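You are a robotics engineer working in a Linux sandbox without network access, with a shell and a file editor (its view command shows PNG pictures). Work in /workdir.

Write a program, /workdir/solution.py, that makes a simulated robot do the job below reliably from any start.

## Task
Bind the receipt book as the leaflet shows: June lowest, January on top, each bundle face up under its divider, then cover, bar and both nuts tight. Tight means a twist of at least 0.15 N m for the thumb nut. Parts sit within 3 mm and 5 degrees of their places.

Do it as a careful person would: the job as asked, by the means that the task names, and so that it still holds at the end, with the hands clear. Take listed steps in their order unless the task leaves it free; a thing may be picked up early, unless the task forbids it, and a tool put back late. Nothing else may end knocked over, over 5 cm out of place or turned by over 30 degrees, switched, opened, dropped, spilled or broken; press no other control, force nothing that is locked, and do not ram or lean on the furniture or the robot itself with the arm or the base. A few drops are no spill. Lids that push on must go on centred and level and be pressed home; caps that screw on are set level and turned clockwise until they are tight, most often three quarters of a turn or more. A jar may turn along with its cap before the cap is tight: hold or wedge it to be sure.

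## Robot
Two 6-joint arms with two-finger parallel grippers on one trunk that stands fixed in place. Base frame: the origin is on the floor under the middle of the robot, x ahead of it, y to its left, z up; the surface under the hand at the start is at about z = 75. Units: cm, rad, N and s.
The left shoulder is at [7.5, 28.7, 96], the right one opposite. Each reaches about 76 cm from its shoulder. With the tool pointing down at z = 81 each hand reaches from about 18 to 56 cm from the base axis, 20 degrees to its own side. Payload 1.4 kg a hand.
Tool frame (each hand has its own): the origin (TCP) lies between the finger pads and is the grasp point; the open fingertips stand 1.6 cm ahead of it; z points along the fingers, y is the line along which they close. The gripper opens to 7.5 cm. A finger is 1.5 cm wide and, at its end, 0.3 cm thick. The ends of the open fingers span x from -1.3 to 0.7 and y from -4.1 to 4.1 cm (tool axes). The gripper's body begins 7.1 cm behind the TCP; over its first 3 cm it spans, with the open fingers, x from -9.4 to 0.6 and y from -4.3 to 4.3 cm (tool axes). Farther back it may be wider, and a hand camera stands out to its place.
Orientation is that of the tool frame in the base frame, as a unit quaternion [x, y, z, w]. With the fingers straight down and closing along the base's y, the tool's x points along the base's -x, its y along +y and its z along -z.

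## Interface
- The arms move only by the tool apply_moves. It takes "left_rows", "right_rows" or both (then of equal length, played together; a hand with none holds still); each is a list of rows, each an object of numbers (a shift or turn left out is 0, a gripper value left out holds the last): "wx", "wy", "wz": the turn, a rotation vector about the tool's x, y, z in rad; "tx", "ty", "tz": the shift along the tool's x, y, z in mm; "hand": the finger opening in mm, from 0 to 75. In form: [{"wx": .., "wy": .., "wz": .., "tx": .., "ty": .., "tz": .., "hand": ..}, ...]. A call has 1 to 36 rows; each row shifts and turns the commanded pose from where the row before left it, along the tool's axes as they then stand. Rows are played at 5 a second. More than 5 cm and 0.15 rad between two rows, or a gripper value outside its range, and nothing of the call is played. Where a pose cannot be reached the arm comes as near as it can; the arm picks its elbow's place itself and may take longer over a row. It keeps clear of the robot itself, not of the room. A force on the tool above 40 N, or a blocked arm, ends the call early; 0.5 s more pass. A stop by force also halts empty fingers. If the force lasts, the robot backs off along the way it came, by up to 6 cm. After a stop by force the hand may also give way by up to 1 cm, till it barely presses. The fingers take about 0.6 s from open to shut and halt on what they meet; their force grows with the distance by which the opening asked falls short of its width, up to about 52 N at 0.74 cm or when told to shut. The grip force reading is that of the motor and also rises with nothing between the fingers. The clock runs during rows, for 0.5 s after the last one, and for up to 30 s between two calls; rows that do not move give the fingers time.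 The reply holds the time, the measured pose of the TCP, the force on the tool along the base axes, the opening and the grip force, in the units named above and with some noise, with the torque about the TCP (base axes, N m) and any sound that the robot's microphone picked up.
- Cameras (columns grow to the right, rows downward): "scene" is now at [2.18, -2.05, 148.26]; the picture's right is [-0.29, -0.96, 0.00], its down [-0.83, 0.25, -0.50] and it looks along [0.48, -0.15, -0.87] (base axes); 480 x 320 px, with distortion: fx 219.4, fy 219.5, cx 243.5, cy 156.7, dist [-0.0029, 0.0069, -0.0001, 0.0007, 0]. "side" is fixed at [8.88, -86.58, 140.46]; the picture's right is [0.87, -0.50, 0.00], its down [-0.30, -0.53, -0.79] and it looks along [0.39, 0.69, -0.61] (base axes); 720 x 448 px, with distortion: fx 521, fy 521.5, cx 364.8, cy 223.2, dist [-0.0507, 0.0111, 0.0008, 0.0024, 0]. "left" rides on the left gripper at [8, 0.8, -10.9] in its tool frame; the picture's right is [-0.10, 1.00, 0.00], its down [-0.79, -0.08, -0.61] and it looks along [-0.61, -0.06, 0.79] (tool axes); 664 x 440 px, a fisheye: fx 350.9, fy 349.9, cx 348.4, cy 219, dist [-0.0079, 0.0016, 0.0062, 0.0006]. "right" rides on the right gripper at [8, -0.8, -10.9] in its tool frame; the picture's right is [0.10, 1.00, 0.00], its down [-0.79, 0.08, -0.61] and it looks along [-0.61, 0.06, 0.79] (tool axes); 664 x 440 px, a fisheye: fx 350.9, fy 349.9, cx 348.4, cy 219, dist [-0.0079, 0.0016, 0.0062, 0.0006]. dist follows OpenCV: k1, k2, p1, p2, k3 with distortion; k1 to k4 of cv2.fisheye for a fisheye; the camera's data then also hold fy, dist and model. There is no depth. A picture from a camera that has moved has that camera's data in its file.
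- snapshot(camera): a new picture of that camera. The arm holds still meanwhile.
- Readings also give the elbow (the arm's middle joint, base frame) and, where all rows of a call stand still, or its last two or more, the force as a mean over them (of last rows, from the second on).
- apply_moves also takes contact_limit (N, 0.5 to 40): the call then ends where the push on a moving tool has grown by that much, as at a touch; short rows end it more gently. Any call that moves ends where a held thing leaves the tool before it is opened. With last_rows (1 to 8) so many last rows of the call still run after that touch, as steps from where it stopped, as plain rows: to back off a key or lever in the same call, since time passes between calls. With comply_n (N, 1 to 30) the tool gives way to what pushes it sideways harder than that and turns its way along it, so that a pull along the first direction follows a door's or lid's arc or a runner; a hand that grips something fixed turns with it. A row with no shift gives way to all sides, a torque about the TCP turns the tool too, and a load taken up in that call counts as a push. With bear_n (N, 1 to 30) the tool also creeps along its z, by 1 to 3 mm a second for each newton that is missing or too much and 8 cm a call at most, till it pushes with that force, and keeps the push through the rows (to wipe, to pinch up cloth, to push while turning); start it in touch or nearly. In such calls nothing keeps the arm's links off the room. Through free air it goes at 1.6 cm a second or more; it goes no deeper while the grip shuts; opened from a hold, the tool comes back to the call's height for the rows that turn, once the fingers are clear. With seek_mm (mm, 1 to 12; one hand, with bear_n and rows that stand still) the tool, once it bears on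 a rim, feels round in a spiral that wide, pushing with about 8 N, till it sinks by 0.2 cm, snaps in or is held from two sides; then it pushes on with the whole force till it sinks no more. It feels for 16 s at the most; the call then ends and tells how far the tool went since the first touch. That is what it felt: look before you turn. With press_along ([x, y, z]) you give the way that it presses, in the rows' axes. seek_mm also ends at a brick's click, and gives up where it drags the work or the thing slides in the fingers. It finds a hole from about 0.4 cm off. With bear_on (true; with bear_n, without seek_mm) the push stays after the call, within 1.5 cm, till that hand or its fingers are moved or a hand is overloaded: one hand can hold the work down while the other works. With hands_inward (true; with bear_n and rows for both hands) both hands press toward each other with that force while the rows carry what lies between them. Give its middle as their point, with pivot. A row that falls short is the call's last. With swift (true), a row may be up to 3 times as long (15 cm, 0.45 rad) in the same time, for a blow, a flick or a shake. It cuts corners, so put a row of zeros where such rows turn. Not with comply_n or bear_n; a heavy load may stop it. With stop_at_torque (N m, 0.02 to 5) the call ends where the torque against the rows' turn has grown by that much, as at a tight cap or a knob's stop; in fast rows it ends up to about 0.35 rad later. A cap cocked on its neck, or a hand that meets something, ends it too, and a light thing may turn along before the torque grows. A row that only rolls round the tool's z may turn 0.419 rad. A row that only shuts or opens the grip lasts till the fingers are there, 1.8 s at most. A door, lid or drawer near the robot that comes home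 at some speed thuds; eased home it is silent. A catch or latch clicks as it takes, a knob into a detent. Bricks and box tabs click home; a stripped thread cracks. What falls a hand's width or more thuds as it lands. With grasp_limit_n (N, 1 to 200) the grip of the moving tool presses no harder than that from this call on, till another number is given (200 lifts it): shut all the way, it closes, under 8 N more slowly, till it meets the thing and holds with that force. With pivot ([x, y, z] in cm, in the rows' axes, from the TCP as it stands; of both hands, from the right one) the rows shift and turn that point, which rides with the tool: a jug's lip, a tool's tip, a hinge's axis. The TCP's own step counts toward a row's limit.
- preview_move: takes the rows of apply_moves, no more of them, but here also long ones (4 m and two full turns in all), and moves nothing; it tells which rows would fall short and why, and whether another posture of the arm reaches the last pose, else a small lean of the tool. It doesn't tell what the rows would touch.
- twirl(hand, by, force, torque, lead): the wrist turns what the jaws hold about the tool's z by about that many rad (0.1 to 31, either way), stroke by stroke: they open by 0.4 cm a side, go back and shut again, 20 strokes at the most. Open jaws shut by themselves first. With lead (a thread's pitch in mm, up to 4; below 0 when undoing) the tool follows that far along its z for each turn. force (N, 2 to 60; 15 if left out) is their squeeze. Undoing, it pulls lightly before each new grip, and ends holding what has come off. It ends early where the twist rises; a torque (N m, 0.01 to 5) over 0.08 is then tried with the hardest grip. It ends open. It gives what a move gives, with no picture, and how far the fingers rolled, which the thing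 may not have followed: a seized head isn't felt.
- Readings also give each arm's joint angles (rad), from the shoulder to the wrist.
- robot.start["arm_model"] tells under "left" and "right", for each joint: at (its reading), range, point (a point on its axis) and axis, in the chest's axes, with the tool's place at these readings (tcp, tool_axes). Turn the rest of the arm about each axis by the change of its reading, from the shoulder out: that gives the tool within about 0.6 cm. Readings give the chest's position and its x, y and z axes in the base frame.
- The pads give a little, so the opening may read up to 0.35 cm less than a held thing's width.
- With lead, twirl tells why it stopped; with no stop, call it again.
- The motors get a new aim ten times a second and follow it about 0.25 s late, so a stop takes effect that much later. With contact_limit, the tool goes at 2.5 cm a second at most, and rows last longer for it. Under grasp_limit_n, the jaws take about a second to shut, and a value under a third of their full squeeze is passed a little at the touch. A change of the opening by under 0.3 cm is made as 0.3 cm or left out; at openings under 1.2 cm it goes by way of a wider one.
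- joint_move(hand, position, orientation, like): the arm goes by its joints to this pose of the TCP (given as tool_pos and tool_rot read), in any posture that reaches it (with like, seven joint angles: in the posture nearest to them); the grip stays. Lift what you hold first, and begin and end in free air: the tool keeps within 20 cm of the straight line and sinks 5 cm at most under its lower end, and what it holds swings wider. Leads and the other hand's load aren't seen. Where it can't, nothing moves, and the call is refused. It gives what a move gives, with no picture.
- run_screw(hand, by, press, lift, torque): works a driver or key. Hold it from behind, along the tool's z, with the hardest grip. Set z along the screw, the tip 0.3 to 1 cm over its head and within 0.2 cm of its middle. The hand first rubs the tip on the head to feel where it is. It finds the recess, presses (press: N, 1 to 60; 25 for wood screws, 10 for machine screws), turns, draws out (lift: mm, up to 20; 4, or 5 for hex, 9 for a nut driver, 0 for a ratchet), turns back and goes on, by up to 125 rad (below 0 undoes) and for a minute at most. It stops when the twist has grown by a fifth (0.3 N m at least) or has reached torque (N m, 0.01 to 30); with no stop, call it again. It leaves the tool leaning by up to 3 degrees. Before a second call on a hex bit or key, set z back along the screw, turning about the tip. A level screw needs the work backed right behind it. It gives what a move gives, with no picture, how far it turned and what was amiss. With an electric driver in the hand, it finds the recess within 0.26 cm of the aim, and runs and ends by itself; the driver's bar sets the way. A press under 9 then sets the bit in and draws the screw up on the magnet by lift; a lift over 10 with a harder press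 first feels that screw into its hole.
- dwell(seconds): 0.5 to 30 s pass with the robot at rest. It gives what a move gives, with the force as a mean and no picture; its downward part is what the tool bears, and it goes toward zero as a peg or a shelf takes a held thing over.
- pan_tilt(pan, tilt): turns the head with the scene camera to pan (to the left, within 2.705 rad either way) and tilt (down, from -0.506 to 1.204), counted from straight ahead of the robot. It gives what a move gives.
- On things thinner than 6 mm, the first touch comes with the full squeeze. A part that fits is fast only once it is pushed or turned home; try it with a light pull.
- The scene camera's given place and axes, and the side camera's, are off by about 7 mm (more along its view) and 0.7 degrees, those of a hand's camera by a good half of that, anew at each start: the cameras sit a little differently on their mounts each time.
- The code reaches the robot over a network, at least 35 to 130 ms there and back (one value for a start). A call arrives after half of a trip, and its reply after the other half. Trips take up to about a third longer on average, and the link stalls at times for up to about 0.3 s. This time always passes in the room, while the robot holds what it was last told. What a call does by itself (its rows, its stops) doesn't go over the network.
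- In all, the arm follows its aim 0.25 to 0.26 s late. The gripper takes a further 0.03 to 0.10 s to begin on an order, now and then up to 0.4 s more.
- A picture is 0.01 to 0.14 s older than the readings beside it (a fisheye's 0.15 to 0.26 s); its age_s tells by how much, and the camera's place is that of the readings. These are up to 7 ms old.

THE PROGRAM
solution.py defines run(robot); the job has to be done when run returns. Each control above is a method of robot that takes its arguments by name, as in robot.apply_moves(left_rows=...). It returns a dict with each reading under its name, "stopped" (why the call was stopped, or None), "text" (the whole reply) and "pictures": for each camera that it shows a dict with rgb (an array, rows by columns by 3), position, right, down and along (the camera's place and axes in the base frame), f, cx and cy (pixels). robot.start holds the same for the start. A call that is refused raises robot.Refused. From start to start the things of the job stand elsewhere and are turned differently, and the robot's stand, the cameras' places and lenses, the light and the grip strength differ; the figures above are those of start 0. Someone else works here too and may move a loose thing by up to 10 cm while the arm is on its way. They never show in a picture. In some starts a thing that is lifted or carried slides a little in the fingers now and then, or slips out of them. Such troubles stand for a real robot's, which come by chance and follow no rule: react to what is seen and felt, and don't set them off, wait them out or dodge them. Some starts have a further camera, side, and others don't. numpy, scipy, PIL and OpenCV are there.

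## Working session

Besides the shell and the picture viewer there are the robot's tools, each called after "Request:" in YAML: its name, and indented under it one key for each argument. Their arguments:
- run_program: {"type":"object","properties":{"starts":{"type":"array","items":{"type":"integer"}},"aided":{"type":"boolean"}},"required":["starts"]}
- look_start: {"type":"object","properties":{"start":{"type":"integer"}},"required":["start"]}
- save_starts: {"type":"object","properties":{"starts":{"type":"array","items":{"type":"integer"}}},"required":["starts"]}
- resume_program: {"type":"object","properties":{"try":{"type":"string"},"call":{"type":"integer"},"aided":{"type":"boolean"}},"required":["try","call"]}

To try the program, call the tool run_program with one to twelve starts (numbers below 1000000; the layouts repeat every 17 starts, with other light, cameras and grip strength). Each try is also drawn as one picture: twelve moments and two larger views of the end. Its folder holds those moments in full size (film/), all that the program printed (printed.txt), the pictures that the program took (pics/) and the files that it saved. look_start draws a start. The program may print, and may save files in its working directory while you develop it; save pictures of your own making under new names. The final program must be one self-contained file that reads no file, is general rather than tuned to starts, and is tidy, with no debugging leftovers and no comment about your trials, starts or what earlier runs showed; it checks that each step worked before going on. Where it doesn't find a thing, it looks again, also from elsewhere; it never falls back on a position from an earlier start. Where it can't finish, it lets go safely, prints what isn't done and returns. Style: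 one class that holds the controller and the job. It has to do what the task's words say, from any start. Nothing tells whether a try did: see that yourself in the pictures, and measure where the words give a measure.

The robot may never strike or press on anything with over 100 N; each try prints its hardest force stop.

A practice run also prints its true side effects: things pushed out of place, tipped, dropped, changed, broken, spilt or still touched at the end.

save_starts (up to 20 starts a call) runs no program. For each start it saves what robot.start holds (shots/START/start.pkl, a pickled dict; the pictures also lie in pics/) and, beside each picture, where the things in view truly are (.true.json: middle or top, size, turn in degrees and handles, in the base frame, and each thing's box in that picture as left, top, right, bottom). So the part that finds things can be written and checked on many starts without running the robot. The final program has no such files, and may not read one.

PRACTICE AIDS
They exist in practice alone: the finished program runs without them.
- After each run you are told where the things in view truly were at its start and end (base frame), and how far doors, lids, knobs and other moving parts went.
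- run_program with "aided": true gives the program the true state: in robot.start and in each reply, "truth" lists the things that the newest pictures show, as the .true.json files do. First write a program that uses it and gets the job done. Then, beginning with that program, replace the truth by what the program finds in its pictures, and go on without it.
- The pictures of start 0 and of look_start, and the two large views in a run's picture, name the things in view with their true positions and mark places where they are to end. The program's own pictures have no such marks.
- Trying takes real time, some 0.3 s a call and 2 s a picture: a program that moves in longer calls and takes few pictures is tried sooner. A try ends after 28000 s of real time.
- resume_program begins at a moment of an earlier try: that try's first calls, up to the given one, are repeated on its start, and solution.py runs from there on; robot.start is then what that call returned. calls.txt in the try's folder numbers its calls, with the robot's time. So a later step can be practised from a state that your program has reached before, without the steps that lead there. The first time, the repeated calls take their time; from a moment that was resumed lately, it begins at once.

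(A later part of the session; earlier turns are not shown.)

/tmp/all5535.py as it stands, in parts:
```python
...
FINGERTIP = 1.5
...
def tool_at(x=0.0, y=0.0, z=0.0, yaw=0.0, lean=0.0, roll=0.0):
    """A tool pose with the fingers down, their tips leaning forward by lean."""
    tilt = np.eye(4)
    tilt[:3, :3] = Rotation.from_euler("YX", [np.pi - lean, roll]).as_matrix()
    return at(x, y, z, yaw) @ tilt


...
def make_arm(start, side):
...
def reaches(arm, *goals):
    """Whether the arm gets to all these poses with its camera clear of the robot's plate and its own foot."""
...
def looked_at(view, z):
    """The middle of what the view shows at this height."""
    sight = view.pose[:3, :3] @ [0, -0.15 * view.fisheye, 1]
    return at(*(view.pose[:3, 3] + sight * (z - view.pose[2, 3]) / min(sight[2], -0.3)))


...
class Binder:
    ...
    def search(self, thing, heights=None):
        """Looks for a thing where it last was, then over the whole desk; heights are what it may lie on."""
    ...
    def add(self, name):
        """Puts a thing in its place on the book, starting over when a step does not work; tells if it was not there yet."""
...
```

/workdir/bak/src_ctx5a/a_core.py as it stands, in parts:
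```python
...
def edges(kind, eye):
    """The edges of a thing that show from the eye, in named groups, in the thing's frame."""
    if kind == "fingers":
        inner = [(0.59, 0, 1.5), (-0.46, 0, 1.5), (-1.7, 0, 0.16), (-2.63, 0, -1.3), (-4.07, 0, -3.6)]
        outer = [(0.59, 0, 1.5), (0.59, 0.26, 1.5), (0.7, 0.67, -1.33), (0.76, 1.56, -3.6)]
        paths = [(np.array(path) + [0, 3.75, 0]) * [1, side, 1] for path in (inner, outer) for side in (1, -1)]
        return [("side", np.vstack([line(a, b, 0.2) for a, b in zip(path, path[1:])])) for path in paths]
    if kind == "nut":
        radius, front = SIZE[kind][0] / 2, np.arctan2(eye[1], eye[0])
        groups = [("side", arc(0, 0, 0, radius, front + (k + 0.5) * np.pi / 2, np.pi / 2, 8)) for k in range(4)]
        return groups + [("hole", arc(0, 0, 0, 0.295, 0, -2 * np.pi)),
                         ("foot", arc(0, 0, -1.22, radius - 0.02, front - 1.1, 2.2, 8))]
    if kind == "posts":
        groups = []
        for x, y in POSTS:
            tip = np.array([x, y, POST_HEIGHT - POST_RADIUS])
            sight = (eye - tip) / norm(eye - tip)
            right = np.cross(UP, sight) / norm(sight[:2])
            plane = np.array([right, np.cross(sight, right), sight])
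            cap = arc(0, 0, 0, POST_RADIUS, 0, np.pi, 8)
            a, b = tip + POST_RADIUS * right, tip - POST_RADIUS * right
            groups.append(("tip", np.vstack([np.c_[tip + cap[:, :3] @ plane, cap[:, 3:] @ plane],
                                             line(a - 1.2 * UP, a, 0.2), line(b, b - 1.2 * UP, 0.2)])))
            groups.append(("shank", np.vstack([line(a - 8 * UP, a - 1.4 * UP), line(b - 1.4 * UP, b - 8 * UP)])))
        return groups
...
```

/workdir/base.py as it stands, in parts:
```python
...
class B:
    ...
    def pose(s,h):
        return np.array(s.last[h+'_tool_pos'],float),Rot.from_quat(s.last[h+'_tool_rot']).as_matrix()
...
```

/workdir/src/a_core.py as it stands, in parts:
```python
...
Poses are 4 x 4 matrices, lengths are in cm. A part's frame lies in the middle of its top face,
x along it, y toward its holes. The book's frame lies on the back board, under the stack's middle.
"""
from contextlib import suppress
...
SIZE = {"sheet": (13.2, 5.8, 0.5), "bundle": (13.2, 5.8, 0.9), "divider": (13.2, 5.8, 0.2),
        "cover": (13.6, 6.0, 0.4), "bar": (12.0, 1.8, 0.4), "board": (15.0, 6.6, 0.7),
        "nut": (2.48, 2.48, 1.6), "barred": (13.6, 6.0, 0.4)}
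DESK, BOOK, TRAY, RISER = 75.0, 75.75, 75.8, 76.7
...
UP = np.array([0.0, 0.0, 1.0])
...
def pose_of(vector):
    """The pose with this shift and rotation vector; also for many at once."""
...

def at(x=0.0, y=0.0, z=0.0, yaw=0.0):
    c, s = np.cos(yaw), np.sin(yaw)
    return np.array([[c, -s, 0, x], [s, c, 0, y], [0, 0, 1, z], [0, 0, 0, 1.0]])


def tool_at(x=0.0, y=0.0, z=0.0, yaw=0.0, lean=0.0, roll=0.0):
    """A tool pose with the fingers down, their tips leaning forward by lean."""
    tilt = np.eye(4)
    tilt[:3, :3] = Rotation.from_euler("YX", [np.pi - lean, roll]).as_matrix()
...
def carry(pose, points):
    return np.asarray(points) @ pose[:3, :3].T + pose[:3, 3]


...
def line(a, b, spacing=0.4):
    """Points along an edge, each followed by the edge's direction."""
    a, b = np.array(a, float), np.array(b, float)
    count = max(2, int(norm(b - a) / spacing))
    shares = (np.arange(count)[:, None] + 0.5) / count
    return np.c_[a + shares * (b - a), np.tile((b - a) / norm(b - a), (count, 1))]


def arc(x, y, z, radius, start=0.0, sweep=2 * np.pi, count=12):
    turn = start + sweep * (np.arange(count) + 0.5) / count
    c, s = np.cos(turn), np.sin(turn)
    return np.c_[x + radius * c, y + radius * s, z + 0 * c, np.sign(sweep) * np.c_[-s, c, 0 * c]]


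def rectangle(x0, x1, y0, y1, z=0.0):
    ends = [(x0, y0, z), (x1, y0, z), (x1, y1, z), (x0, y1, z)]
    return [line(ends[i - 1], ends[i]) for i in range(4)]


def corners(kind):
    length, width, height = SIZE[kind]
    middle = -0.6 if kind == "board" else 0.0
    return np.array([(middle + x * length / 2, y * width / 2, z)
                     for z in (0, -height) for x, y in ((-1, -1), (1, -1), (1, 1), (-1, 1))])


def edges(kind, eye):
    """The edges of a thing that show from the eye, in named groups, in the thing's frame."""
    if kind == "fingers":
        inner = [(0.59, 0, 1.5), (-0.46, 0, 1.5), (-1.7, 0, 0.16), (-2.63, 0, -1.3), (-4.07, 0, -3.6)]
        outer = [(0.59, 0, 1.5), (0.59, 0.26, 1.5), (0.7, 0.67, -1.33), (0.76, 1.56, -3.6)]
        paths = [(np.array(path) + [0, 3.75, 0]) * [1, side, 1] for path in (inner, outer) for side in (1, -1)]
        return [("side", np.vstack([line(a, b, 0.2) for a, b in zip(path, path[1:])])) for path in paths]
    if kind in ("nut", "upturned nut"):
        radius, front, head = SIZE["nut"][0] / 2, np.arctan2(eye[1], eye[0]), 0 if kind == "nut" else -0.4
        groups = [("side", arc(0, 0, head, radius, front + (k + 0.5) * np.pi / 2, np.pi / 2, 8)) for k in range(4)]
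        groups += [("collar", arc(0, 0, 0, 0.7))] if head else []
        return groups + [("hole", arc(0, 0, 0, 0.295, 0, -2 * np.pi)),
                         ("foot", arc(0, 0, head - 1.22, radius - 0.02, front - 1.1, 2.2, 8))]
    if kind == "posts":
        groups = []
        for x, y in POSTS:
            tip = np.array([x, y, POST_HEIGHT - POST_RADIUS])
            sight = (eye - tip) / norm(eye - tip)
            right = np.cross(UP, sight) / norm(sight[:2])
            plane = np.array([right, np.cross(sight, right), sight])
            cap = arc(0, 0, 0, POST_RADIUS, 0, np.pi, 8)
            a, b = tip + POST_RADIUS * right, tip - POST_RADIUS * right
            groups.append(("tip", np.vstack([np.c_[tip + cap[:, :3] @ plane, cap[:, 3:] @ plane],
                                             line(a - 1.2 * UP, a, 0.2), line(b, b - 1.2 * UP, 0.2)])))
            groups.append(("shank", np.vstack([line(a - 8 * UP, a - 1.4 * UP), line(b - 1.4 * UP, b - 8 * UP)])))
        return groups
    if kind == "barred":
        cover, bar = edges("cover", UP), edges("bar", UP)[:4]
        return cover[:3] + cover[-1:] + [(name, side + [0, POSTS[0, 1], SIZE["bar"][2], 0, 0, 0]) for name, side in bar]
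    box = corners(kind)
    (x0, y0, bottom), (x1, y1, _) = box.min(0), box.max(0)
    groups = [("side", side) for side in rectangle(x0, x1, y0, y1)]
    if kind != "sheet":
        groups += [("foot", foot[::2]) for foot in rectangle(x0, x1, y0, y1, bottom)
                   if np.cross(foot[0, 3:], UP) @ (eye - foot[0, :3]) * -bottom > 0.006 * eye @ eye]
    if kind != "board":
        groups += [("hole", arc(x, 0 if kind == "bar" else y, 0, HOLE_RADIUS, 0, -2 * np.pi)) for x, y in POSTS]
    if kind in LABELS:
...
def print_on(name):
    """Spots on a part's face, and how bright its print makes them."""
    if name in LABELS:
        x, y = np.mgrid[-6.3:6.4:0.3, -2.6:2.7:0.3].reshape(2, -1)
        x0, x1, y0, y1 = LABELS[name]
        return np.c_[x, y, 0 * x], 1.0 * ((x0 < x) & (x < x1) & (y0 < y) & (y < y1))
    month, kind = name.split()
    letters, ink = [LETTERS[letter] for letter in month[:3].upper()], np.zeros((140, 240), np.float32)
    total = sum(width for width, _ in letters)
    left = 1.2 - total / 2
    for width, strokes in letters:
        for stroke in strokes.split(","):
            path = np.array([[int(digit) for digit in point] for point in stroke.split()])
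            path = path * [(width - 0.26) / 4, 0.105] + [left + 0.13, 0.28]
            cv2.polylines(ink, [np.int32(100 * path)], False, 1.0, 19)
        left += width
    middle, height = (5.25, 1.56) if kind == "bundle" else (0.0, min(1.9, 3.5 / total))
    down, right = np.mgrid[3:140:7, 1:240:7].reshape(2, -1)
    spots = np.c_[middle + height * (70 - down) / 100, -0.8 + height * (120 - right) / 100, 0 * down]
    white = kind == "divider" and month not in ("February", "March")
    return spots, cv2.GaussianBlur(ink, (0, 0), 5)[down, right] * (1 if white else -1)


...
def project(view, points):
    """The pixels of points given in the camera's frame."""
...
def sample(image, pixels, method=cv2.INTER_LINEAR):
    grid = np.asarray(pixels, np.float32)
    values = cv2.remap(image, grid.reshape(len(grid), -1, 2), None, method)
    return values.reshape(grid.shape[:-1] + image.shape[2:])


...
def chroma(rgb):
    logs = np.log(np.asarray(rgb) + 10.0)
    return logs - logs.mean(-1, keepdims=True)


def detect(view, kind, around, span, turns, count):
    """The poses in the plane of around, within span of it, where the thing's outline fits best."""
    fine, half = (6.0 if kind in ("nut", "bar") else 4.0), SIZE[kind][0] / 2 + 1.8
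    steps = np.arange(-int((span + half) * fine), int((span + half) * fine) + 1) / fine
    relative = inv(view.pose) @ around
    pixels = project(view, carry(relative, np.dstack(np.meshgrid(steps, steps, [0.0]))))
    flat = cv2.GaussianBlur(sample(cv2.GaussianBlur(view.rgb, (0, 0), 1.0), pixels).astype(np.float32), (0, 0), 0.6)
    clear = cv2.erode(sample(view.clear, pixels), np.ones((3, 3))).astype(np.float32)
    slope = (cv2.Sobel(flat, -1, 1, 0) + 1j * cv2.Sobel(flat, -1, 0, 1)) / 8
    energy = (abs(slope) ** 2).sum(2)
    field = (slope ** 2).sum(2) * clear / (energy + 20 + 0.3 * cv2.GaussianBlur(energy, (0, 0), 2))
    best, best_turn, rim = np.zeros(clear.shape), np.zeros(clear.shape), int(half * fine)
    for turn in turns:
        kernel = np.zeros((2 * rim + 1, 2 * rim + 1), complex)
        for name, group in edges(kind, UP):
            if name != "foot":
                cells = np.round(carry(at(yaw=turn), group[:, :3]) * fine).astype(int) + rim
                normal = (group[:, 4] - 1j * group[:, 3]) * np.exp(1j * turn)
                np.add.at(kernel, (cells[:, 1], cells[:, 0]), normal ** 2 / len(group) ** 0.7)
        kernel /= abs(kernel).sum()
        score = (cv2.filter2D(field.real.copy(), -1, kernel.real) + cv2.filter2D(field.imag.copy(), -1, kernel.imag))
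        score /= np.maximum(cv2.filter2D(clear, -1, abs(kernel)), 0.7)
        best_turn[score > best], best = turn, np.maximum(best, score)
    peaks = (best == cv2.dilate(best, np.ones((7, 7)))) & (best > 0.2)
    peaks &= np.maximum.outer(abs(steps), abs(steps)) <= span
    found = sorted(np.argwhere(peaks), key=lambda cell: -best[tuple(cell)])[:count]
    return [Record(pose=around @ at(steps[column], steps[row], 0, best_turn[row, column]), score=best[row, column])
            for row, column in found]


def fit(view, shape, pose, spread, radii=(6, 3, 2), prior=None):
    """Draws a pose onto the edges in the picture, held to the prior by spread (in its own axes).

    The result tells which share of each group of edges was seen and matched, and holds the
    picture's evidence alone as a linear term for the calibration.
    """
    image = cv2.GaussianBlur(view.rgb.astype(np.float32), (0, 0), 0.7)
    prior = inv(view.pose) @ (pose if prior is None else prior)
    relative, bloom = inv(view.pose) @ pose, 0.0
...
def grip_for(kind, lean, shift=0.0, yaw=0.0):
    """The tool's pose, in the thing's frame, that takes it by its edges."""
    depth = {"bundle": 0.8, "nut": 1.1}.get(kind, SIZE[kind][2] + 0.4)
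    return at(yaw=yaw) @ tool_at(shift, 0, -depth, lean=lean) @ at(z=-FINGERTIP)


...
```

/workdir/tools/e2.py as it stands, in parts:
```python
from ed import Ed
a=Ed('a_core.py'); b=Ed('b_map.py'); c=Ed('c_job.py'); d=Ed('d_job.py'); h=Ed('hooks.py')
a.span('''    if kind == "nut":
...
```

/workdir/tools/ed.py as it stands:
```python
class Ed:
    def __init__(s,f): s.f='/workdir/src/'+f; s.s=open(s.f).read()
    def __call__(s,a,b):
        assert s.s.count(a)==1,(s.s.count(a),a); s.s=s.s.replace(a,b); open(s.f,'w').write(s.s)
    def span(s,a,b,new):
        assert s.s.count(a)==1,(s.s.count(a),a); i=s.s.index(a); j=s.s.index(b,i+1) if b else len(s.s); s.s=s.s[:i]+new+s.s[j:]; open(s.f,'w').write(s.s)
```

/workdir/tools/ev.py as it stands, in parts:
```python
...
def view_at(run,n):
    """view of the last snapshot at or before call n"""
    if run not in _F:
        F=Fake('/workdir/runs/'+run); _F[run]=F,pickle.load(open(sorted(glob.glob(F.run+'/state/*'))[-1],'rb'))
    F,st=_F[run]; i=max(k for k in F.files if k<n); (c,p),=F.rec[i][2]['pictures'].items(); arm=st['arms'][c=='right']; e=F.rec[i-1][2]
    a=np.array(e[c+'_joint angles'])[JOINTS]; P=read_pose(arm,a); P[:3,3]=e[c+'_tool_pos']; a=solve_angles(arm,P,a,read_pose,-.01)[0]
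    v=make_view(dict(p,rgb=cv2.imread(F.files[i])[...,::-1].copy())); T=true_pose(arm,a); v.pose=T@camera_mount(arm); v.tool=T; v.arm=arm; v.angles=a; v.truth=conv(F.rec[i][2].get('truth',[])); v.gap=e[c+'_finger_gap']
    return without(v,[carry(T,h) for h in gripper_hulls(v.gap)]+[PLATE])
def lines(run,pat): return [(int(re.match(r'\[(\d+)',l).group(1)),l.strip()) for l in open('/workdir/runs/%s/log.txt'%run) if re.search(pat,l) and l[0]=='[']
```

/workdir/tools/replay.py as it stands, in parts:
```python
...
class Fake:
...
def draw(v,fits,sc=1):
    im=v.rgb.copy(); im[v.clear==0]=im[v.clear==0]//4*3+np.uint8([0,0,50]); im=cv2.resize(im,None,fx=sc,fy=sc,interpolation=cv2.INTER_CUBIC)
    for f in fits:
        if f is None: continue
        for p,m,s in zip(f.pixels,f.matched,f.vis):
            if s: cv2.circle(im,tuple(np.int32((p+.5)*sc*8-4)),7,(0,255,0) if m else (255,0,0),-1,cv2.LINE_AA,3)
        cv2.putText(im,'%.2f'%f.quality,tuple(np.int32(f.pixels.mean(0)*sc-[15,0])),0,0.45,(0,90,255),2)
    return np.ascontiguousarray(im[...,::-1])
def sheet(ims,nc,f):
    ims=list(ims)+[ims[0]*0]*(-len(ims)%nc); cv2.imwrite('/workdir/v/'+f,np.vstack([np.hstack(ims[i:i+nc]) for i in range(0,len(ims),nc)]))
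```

View /workdir/v/a.png

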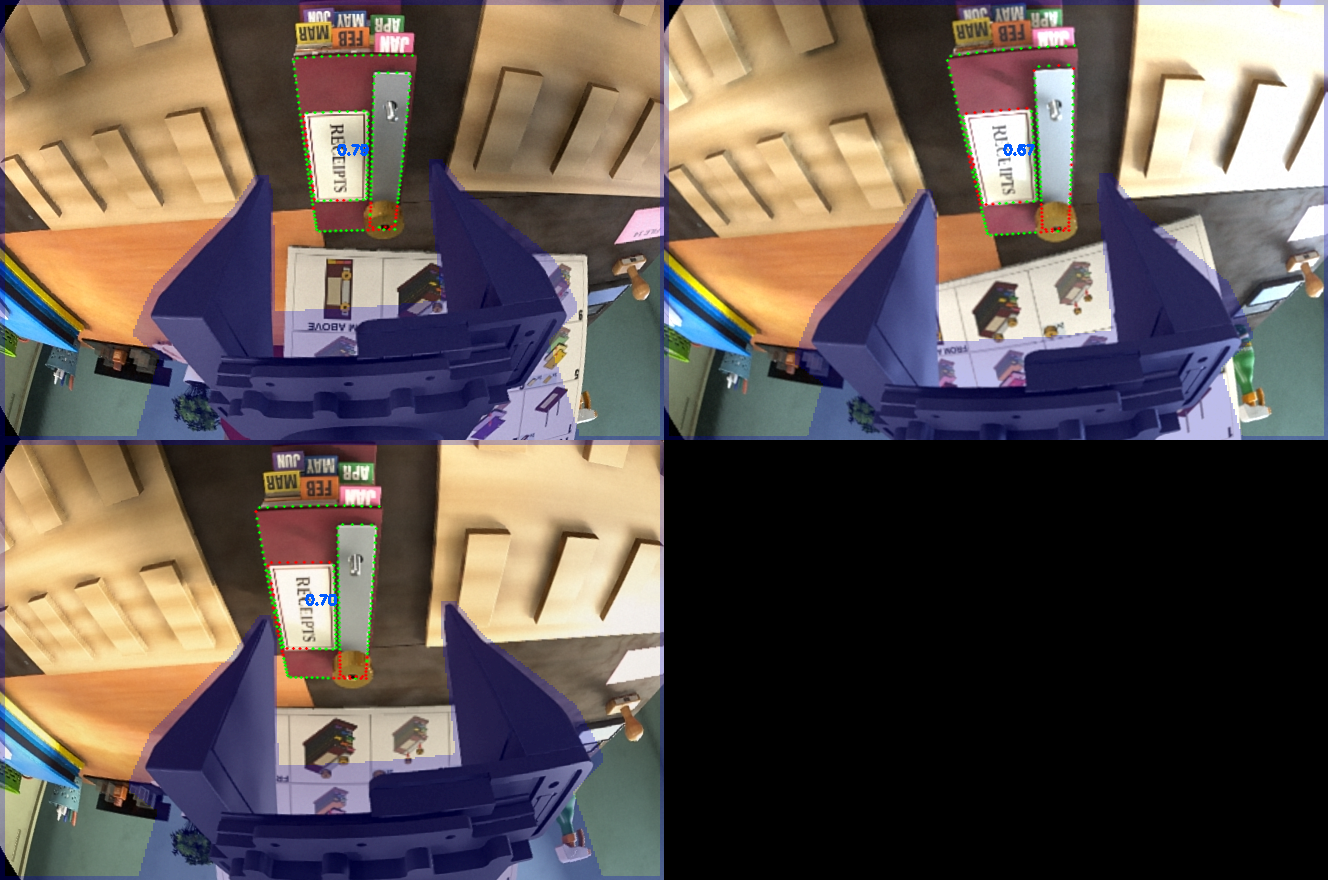

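```bash
cd /workdir/tools && cat > e1.py <<'E'
from ed import Ed
a=Ed('a_core.py')
a('''x along it, y toward its holes. The book's frame lies on the back board, under the stack's middle.
''','''x along it, y toward its holes; a nut's lies in the middle of its head, z away from its collar.
The book's frame lies on the back board, under the stack's middle.
''')
a('"nut": (2.48, 2.48, 1.6)','"nut": (2.48, 2.48, 1.0)')
a('''def at(x=0.0, y=0.0, z=0.0, yaw=0.0):
    c, s = np.cos(yaw), np.sin(yaw)
    return np.array([[c, -s, 0, x], [s, c, 0, y], [0, 0, 1, z], [0, 0, 0, 1.0]])
''','''def at(x=0.0, y=0.0, z=0.0, yaw=0.0):
    c, s = np.cos(yaw), np.sin(yaw)
    return np.array([[c, -s, 0, x], [s, c, 0, y], [0, 0, 1, z], [0, 0, 0, 1.0]])


def pitched(angle):
    return pose_of([0, 0, 0, 0, angle, 0])
''')
a.span('''    if kind in ("nut", "upturned nut"):''','''    if kind == "posts":''','''    if kind == "nut":
        radius, front, way = SIZE[kind][0] / 2, np.arctan2(eye[1], eye[0]), np.copysign(1, eye[2])
        flank, face = radius * np.array([-np.sin(front), np.cos(front), 0]), 0.6 * UP
        groups = [("side", arc(0, 0, 0.6 * way, radius, front + (k + 0.5) * np.pi / 2, way * np.pi / 2, 8))
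                  for k in range(4)]
        groups += [("collar", arc(0, 0, -1, 0.7, 0, -2 * np.pi))] if way < 0 else []
        return groups + [("hole", arc(0, 0, 0.6 if way > 0 else -1, 0.295, 0, -2 * way * np.pi)),
                         ("side", arc(0, 0, -0.62 * way, radius - 0.02, front - 1.2 * way, 2.4 * way, 10)),
                         ("side", np.vstack([line(k * (flank - face), k * (flank + face), 0.25) for k in (1, -1)]))]
''')
a.span('''    if kind == "barred":''','''    box = corners(kind)''','''    if kind == "barred":
        cover, bar = edges("cover", UP), rectangle(-5.5, 3.5, 0.9, 2.7, SIZE["bar"][2])
        return cover[:3] + cover[-1:] + [("side", np.vstack(bar[1::2]))]
''')
a('''        x, y = np.mgrid[-6.3:6.4:0.3, -2.6:2.7:0.3].reshape(2, -1)''','''        x, y = np.mgrid[-6.3:6.4:0.3, -2.6:2.7:0.3].reshape(2, -1)''')
a.span('''def detect(view''','''def fit(view''','''def outline_scores(flat, clear, kind, turns, fine):
    """How well the thing's outline fits at each cell of a plan view, for each of the turns."""
    slope = (cv2.Sobel(flat, -1, 1, 0) + 1j * cv2.Sobel(flat, -1, 0, 1)) / 8
    energy = (abs(slope) ** 2).sum(2)
    field = (slope ** 2).sum(2) * clear / (energy + 20 + 0.3 * cv2.GaussianBlur(energy, (0, 0), 2))
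    rim = int((SIZE[kind][0] / 2 + 1.8) * fine)
    for turn in turns:
        kernel = np.zeros((2 * rim + 1, 2 * rim + 1), complex)
        for name, group in edges(kind, UP):
            if name != "foot":
                cells = np.round(carry(at(yaw=turn), group[:, :3]) * fine).astype(int) + rim
                normal = (group[:, 4] - 1j * group[:, 3]) * np.exp(1j * turn)
                np.add.at(kernel, (cells[:, 1], cells[:, 0]), normal ** 2 / len(group) ** 0.7)
        kernel /= abs(kernel).sum()
        score = cv2.filter2D(field.real.copy(), -1, kernel.real) + cv2.filter2D(field.imag.copy(), -1, kernel.imag)
        yield turn, score / np.maximum(cv2.filter2D(clear, -1, abs(kernel)), 0.7)


def brass_scores(flat, clear, fine):
    """How much more brassy than its surroundings a spot of a nut's size is at each cell of a plan view."""
    tint = chroma(flat) @ [0, 1, -1]
    spot, round_it = (cv2.GaussianBlur(tint * clear, (0, 0), size * fine)
                      / np.maximum(cv2.GaussianBlur(clear, (0, 0), size * fine), least)
                      for size, least in ((0.8, 0.95), (1.8, 0.2)))
    yield 0.0, 4 * (spot - round_it)


def detect(view, kind, around, span, turns, count):
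    """The likeliest poses of the thing in the plane of around, within span of it."""
    fine = 6.0 if kind in ("nut", "bar") else 4.0
    cells = int((span + SIZE[kind][0] / 2 + 1.8) * fine)
    steps = np.arange(-cells, cells + 1) / fine
    pixels = project(view, carry(inv(view.pose) @ around, np.dstack(np.meshgrid(steps, steps, [0.0]))))
    flat = cv2.GaussianBlur(sample(cv2.GaussianBlur(view.rgb, (0, 0), 1.0), pixels).astype(np.float32), (0, 0), 0.6)
    clear = cv2.erode(sample(view.clear, pixels), np.ones((3, 3))).astype(np.float32)
    scores = brass_scores(flat, clear, fine) if kind == "nut" else outline_scores(flat, clear, kind, turns, fine)
    best, best_turn = np.zeros(clear.shape), np.zeros(clear.shape)
    for turn, score in scores:
        best_turn[score > best], best = turn, np.maximum(best, score)
    peaks = (best == cv2.dilate(best, np.ones((7, 7)))) & (best > 0.2)
    peaks &= np.maximum.outer(abs(steps), abs(steps)) <= span
    found = sorted(np.argwhere(peaks), key=lambda cell: -best[tuple(cell)])[:count]
    return [Record(pose=around @ at(steps[column], steps[row], 0, best_turn[row, column]), score=best[row, column])
            for row, column in found]


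''')
a('{"bundle": 0.8, "nut": 1.1}','{"bundle": 0.8, "nut": 0.5}')
E
python e1.py; cat > x4.py <<'E'
from ev import *
import time
ATT=[(0,0),(np.pi,0)]+[(np.pi/2,y) for y in np.pi/6*np.arange(12)]
ims=[]
def crop(v,f,P):
    c=project(v,carry(inv(v.pose),[P[:3,3]]))[0]; r=40
    im=draw(v,[f] if f else [],2); im=cv2.copyMakeBorder(im,200,200,200,200,0); x,y=np.int32(c*2)+200
    return im[y-2*r:y+2*r,x-2*r:x+2*r].copy()
for run in ('014_start1','014_start2','014_start24','015_start25','015_start19','015_start3','015_start17','015_start30'):
    for n,l in lines(run,'searched .* nut'):
        v=view_at(run,n); p=np.array(re.search(r'nut (\S+)mm',l).group(1).split(','),float)/10-[0,0,.6]
        gs=detect(v,'nut',looked_at(v,p[2]),20,[],12)
        k=int(np.argmin([norm(g.pose[:2,3]-p[:2]) for g in gs])); t=time.time(); res=[]
        for g in gs[:5]:
            fs=[fit(v,'nut',g.pose@at(yaw=y)@pitched(a),(.7,.7,.7,.15,.15,.01),(9,5,3,2)) for a,y in ATT]
            q=[f.quality-.01*f.strain for f in fs]; res.append((q[0],q[1],max(q[2:])))
            if g is gs[k]: ims.append(crop(v,fs[int(np.argmax(q))],g.pose))
        print(run,n,'rank',k,'of',len(gs),'score %.2f next %.2f'%(gs[k].score,max([0]+[g.score for g in gs if g is not gs[k]])),(gs[k].pose[:2,3]-p[:2]),np.array(res[k]),'false',np.max([r for i,r in enumerate(res) if i!=k] or [0],0),'%.1fs'%(time.time()-t))
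sheet(ims,8,'a.png')
E
python x4.py
```

```text
014_start1 643 rank 1 of 4 score 0.91 next 1.05 [-0.13 -0.1 ] [0.85 0.67 0.39] false [0.81 0.75 0.65] 0.4s
014_start2 598 rank 1 of 2 score 0.82 next 0.93 [-0.1   0.03] [0.89 0.65 0.33] false [0.72 0.63 0.66] 0.2s
014_start2 675 rank 0 of 3 score 0.99 next 0.40 [-0.15 -0.05] [0.78 0.62 0.37] false [0.1 0.1 0.2] 0.3s
014_start2 734 rank 0 of 9 score 1.08 next 1.02 [ 0.02 -0.08] [0.69 0.65 0.46] false [0.31 0.42 0.76] 0.4s
014_start2 744 rank 0 of 9 score 1.14 next 1.09 [ 0.12 -0.06] [0.77 0.79 0.33] false [0.53 0.51 0.72] 0.4s
014_start2 762 rank 1 of 11 score 1.15 next 1.32 [0.06 0.04] [0.82 0.81 0.35] false [0.69 0.39 0.85] 0.4s
014_start24 568 rank 0 of 3 score 0.84 next 0.45 [0.08 0.06] [0.98 0.74 0.46] false [0.59 0.61 0.49] 0.3s
015_start25 752 rank 0 of 2 score 1.12 next 0.79 [-0.74 -0.  ] [0.86 0.68 0.5 ] false [0.81 0.66 0.37] 0.2s
015_start25 773 rank 0 of 12 score 0.94 next 0.65 [-0.32 -0.28] [0.92 0.63 0.56] false [0.45 0.37 0.38] 0.4s
015_start25 975 rank 0 of 1 score 0.80 next 0.00 [0.06 0.04] [0.83 0.71 0.48] false 0 0.1s
015_start25 994 rank 0 of 3 score 0.77 next 0.25 [ 0.01 -0.04] [0.78 0.66 0.47] false [0.19 0.18 0.35] 0.3s
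015_start19 598 rank 1 of 5 score 0.87 next 1.02 [0.11 0.02] [0.8  0.71 0.44] false [0.91 0.76 0.55] 0.4s
015_start19 784 rank 0 of 4 score 0.93 next 0.28 [-0.53 -0.42] [0.94 0.75 0.61] false [0.35 0.29 0.39] 0.3s
015_start3 751 rank 1 of 3 score 0.86 next 1.01 [-0.05 -0.07] [0.98 0.74 0.42] false [0.94 0.53 0.64] 0.3s
015_start3 779 rank 0 of 5 score 0.88 next 0.84 [-1.14 -0.42] [0.43 0.39 0.4 ] false [0.82 0.86 0.8 ] 0.4s
015_start3 989 rank 0 of 3 score 0.83 next 0.25 [-0.17  0.11] [0.73 0.83 0.48] false [0.34 0.42 0.38] 0.3s
015_start17 677 rank 1 of 3 score 0.93 next 0.96 [-0.27 -0.08] [0.93 0.65 0.37] false [0.32 0.35 0.7 ] 0.3s
015_start30 639 rank 1 of 5 score 1.07 next 1.28 [-0.65 -0.08] [0.49 0.61 0.65] false [0.75 0.67 0.66] 0.4s
015_start30 846 rank 0 of 6 score 1.08 next 0.39 [-0.45 -0.1 ] [0.81 0.63 0.62] false [0.7  0.45 0.67] 0.4s
```

View /workdir/v/a.png

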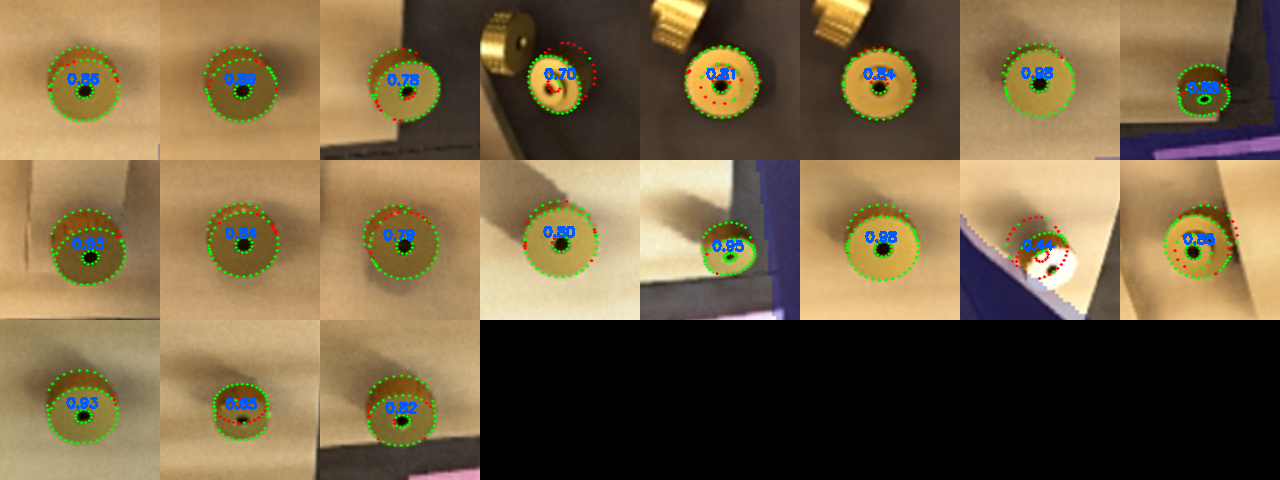

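```bash
cd /workdir/tools && cat u4.py; cat > x5.py <<'E'
from ev import *
F=Fake('/workdir/runs/015_start19'); arms=[make_arm(F.start,s) for s in('left','right')]; print(arms[0].limits.T, arms[0].base[:3,3])
def hold(lean): return tool_at(z=0.1, lean=lean) @ at(z=0.45 - FINGERTIP)
H=0.25*np.arange(-10,11)
for x in (24,29,34,39,44):
  for y in (-4,4,12,20,28,36):
    print(x,y,end=' ')
    for arm in arms[:1+(y<10)]:
        s=''
        for h in H:
            ok=[reaches(arm,at(x,y,77.3,h)@hold(l),at(x,y,81,h)@hold(l)) for l in (-.7,.7)]
            s+='#' if all(ok) else '-' if ok[0] else '+' if ok[1] else '.'
        print(s,end='   ')
    print()
E
python x5.py
```

```text
from ev import *
import time
from multiprocessing import Pool
def one(s):
    st=pickle.load(open(sorted(glob.glob('/workdir/runs/011_start7/state/*'))[0],'rb')); F=Fake('/workdir/runs/011_start7')
    import json
    T={}
    for f in glob.glob('/workdir/shots/%d/pics/*.true.json'%s):
        d=json.load(open(f)); T.update(conv(d if isinstance(d,list) else d.get('things',d)))
    b=Binder(F); out=[]; t0=time.time()
    for n in ['board']+ORDER:
        k=n.split()[-1]; P=T.get('nut' if k=='nut' else n)
        if n=='near nut' or P is None: P=level(T['board']@at(11,38),77.4)
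        b.things[n]=Record(name=n,kind=k,pose=P,misses=0)
    for n in ORDER:
        t=b.things[n]; k=t.kind
        while 1:
            try: arm,g,spot=b.plan(t)
            except LookupError: out.append('XX '); break
            sh=(g@at(z=FINGERTIP))[0,3]
            out.append('%s%.0f%s%s'%(arm.side[0],np.degrees(np.arcsin(g[0,2])),"'" if abs(sh)>.1 else '',('>' if spot[2,3]-SIZE[k][2]>76 else '_') if spot is not None else ' '))
            if n in FACES and abs(t.pose[2,3]-SIZE[k][2]-RISER)<.3 and all(apart(t.pose,q)>3 for q in b.free_spots): b.free_spots.append(level(t.pose,RISER))
            t.pose=spot if spot is not None else b.things['board'].pose
            if spot is None: break
        if k=='nut':
            arm,g,a,e=b.way_to_turn(T['board']@on_posts(t,7.6)); out.append('(%s%.0f %.1f %.1f) '%(arm.side[0],np.degrees(lean_of(g)),a,e))
    return '%2d %s %.0fs'%(s,''.join(out),time.time()-t0)
for r in Pool(4).map(one,(0,1,2,3,5,7,8,9,11,13,16)): print(r)
[[-2.58 -1.54  0.03 -1.54  0.03 -2.06]
 [ 3.02  2.06  3.05  1.54  3.11  2.06]] [ 6.01 30.01 91.9 ]
24 -4 ....++.....----......   .....------....+++###   
24 4 ....++....------.....   ......----.....+++++#   
24 12 ....##-----------....   
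24 20 ....##-----------....   
24 28 ....##---------#-....   
24 36 ....-----------##....   
29 -4 ....++++....----.....   .....-----...+++++###   
29 4 ....++++...-----.....   .....----....+++++++#   
29 12 ....#+++..-------....   
29 20 ....####------#--....   
29 28 ....####------##-....   
29 36 ....-###------###....   
34 -4 ....+++++++++#--.....   ....---##+++++++++##-   
34 4 ....++++++++##---....   .....--#++++++++++++#   
34 12 ....#+++++++###--....   
34 20 ....##++++++####-....   
34 28 ....####++++#####....   
34 36 ....-####+++++###....   
39 -4 ....+++++++++#--.....   ....--##++++++++++##-   
39 4 ....+++++++++##--....   .....--#++++++++++++#   
39 12 ....+++++++++##--....   
39 20 ....#++++++++###-....   
39 28 ....###+++++++###....   
39 36 ....###++++++++##....   
44 -4 ....++++++++++--.....   ....--#++++++++++++#-   
44 4 ....++++++++++#--....   .....--++++++++++++.-   
44 12 ....++++++++++##-....   
44 20 ....#+++++++++##-....   
44 28 ....##+++++++++##....   
44 36 ....##++++++++++#....   
```

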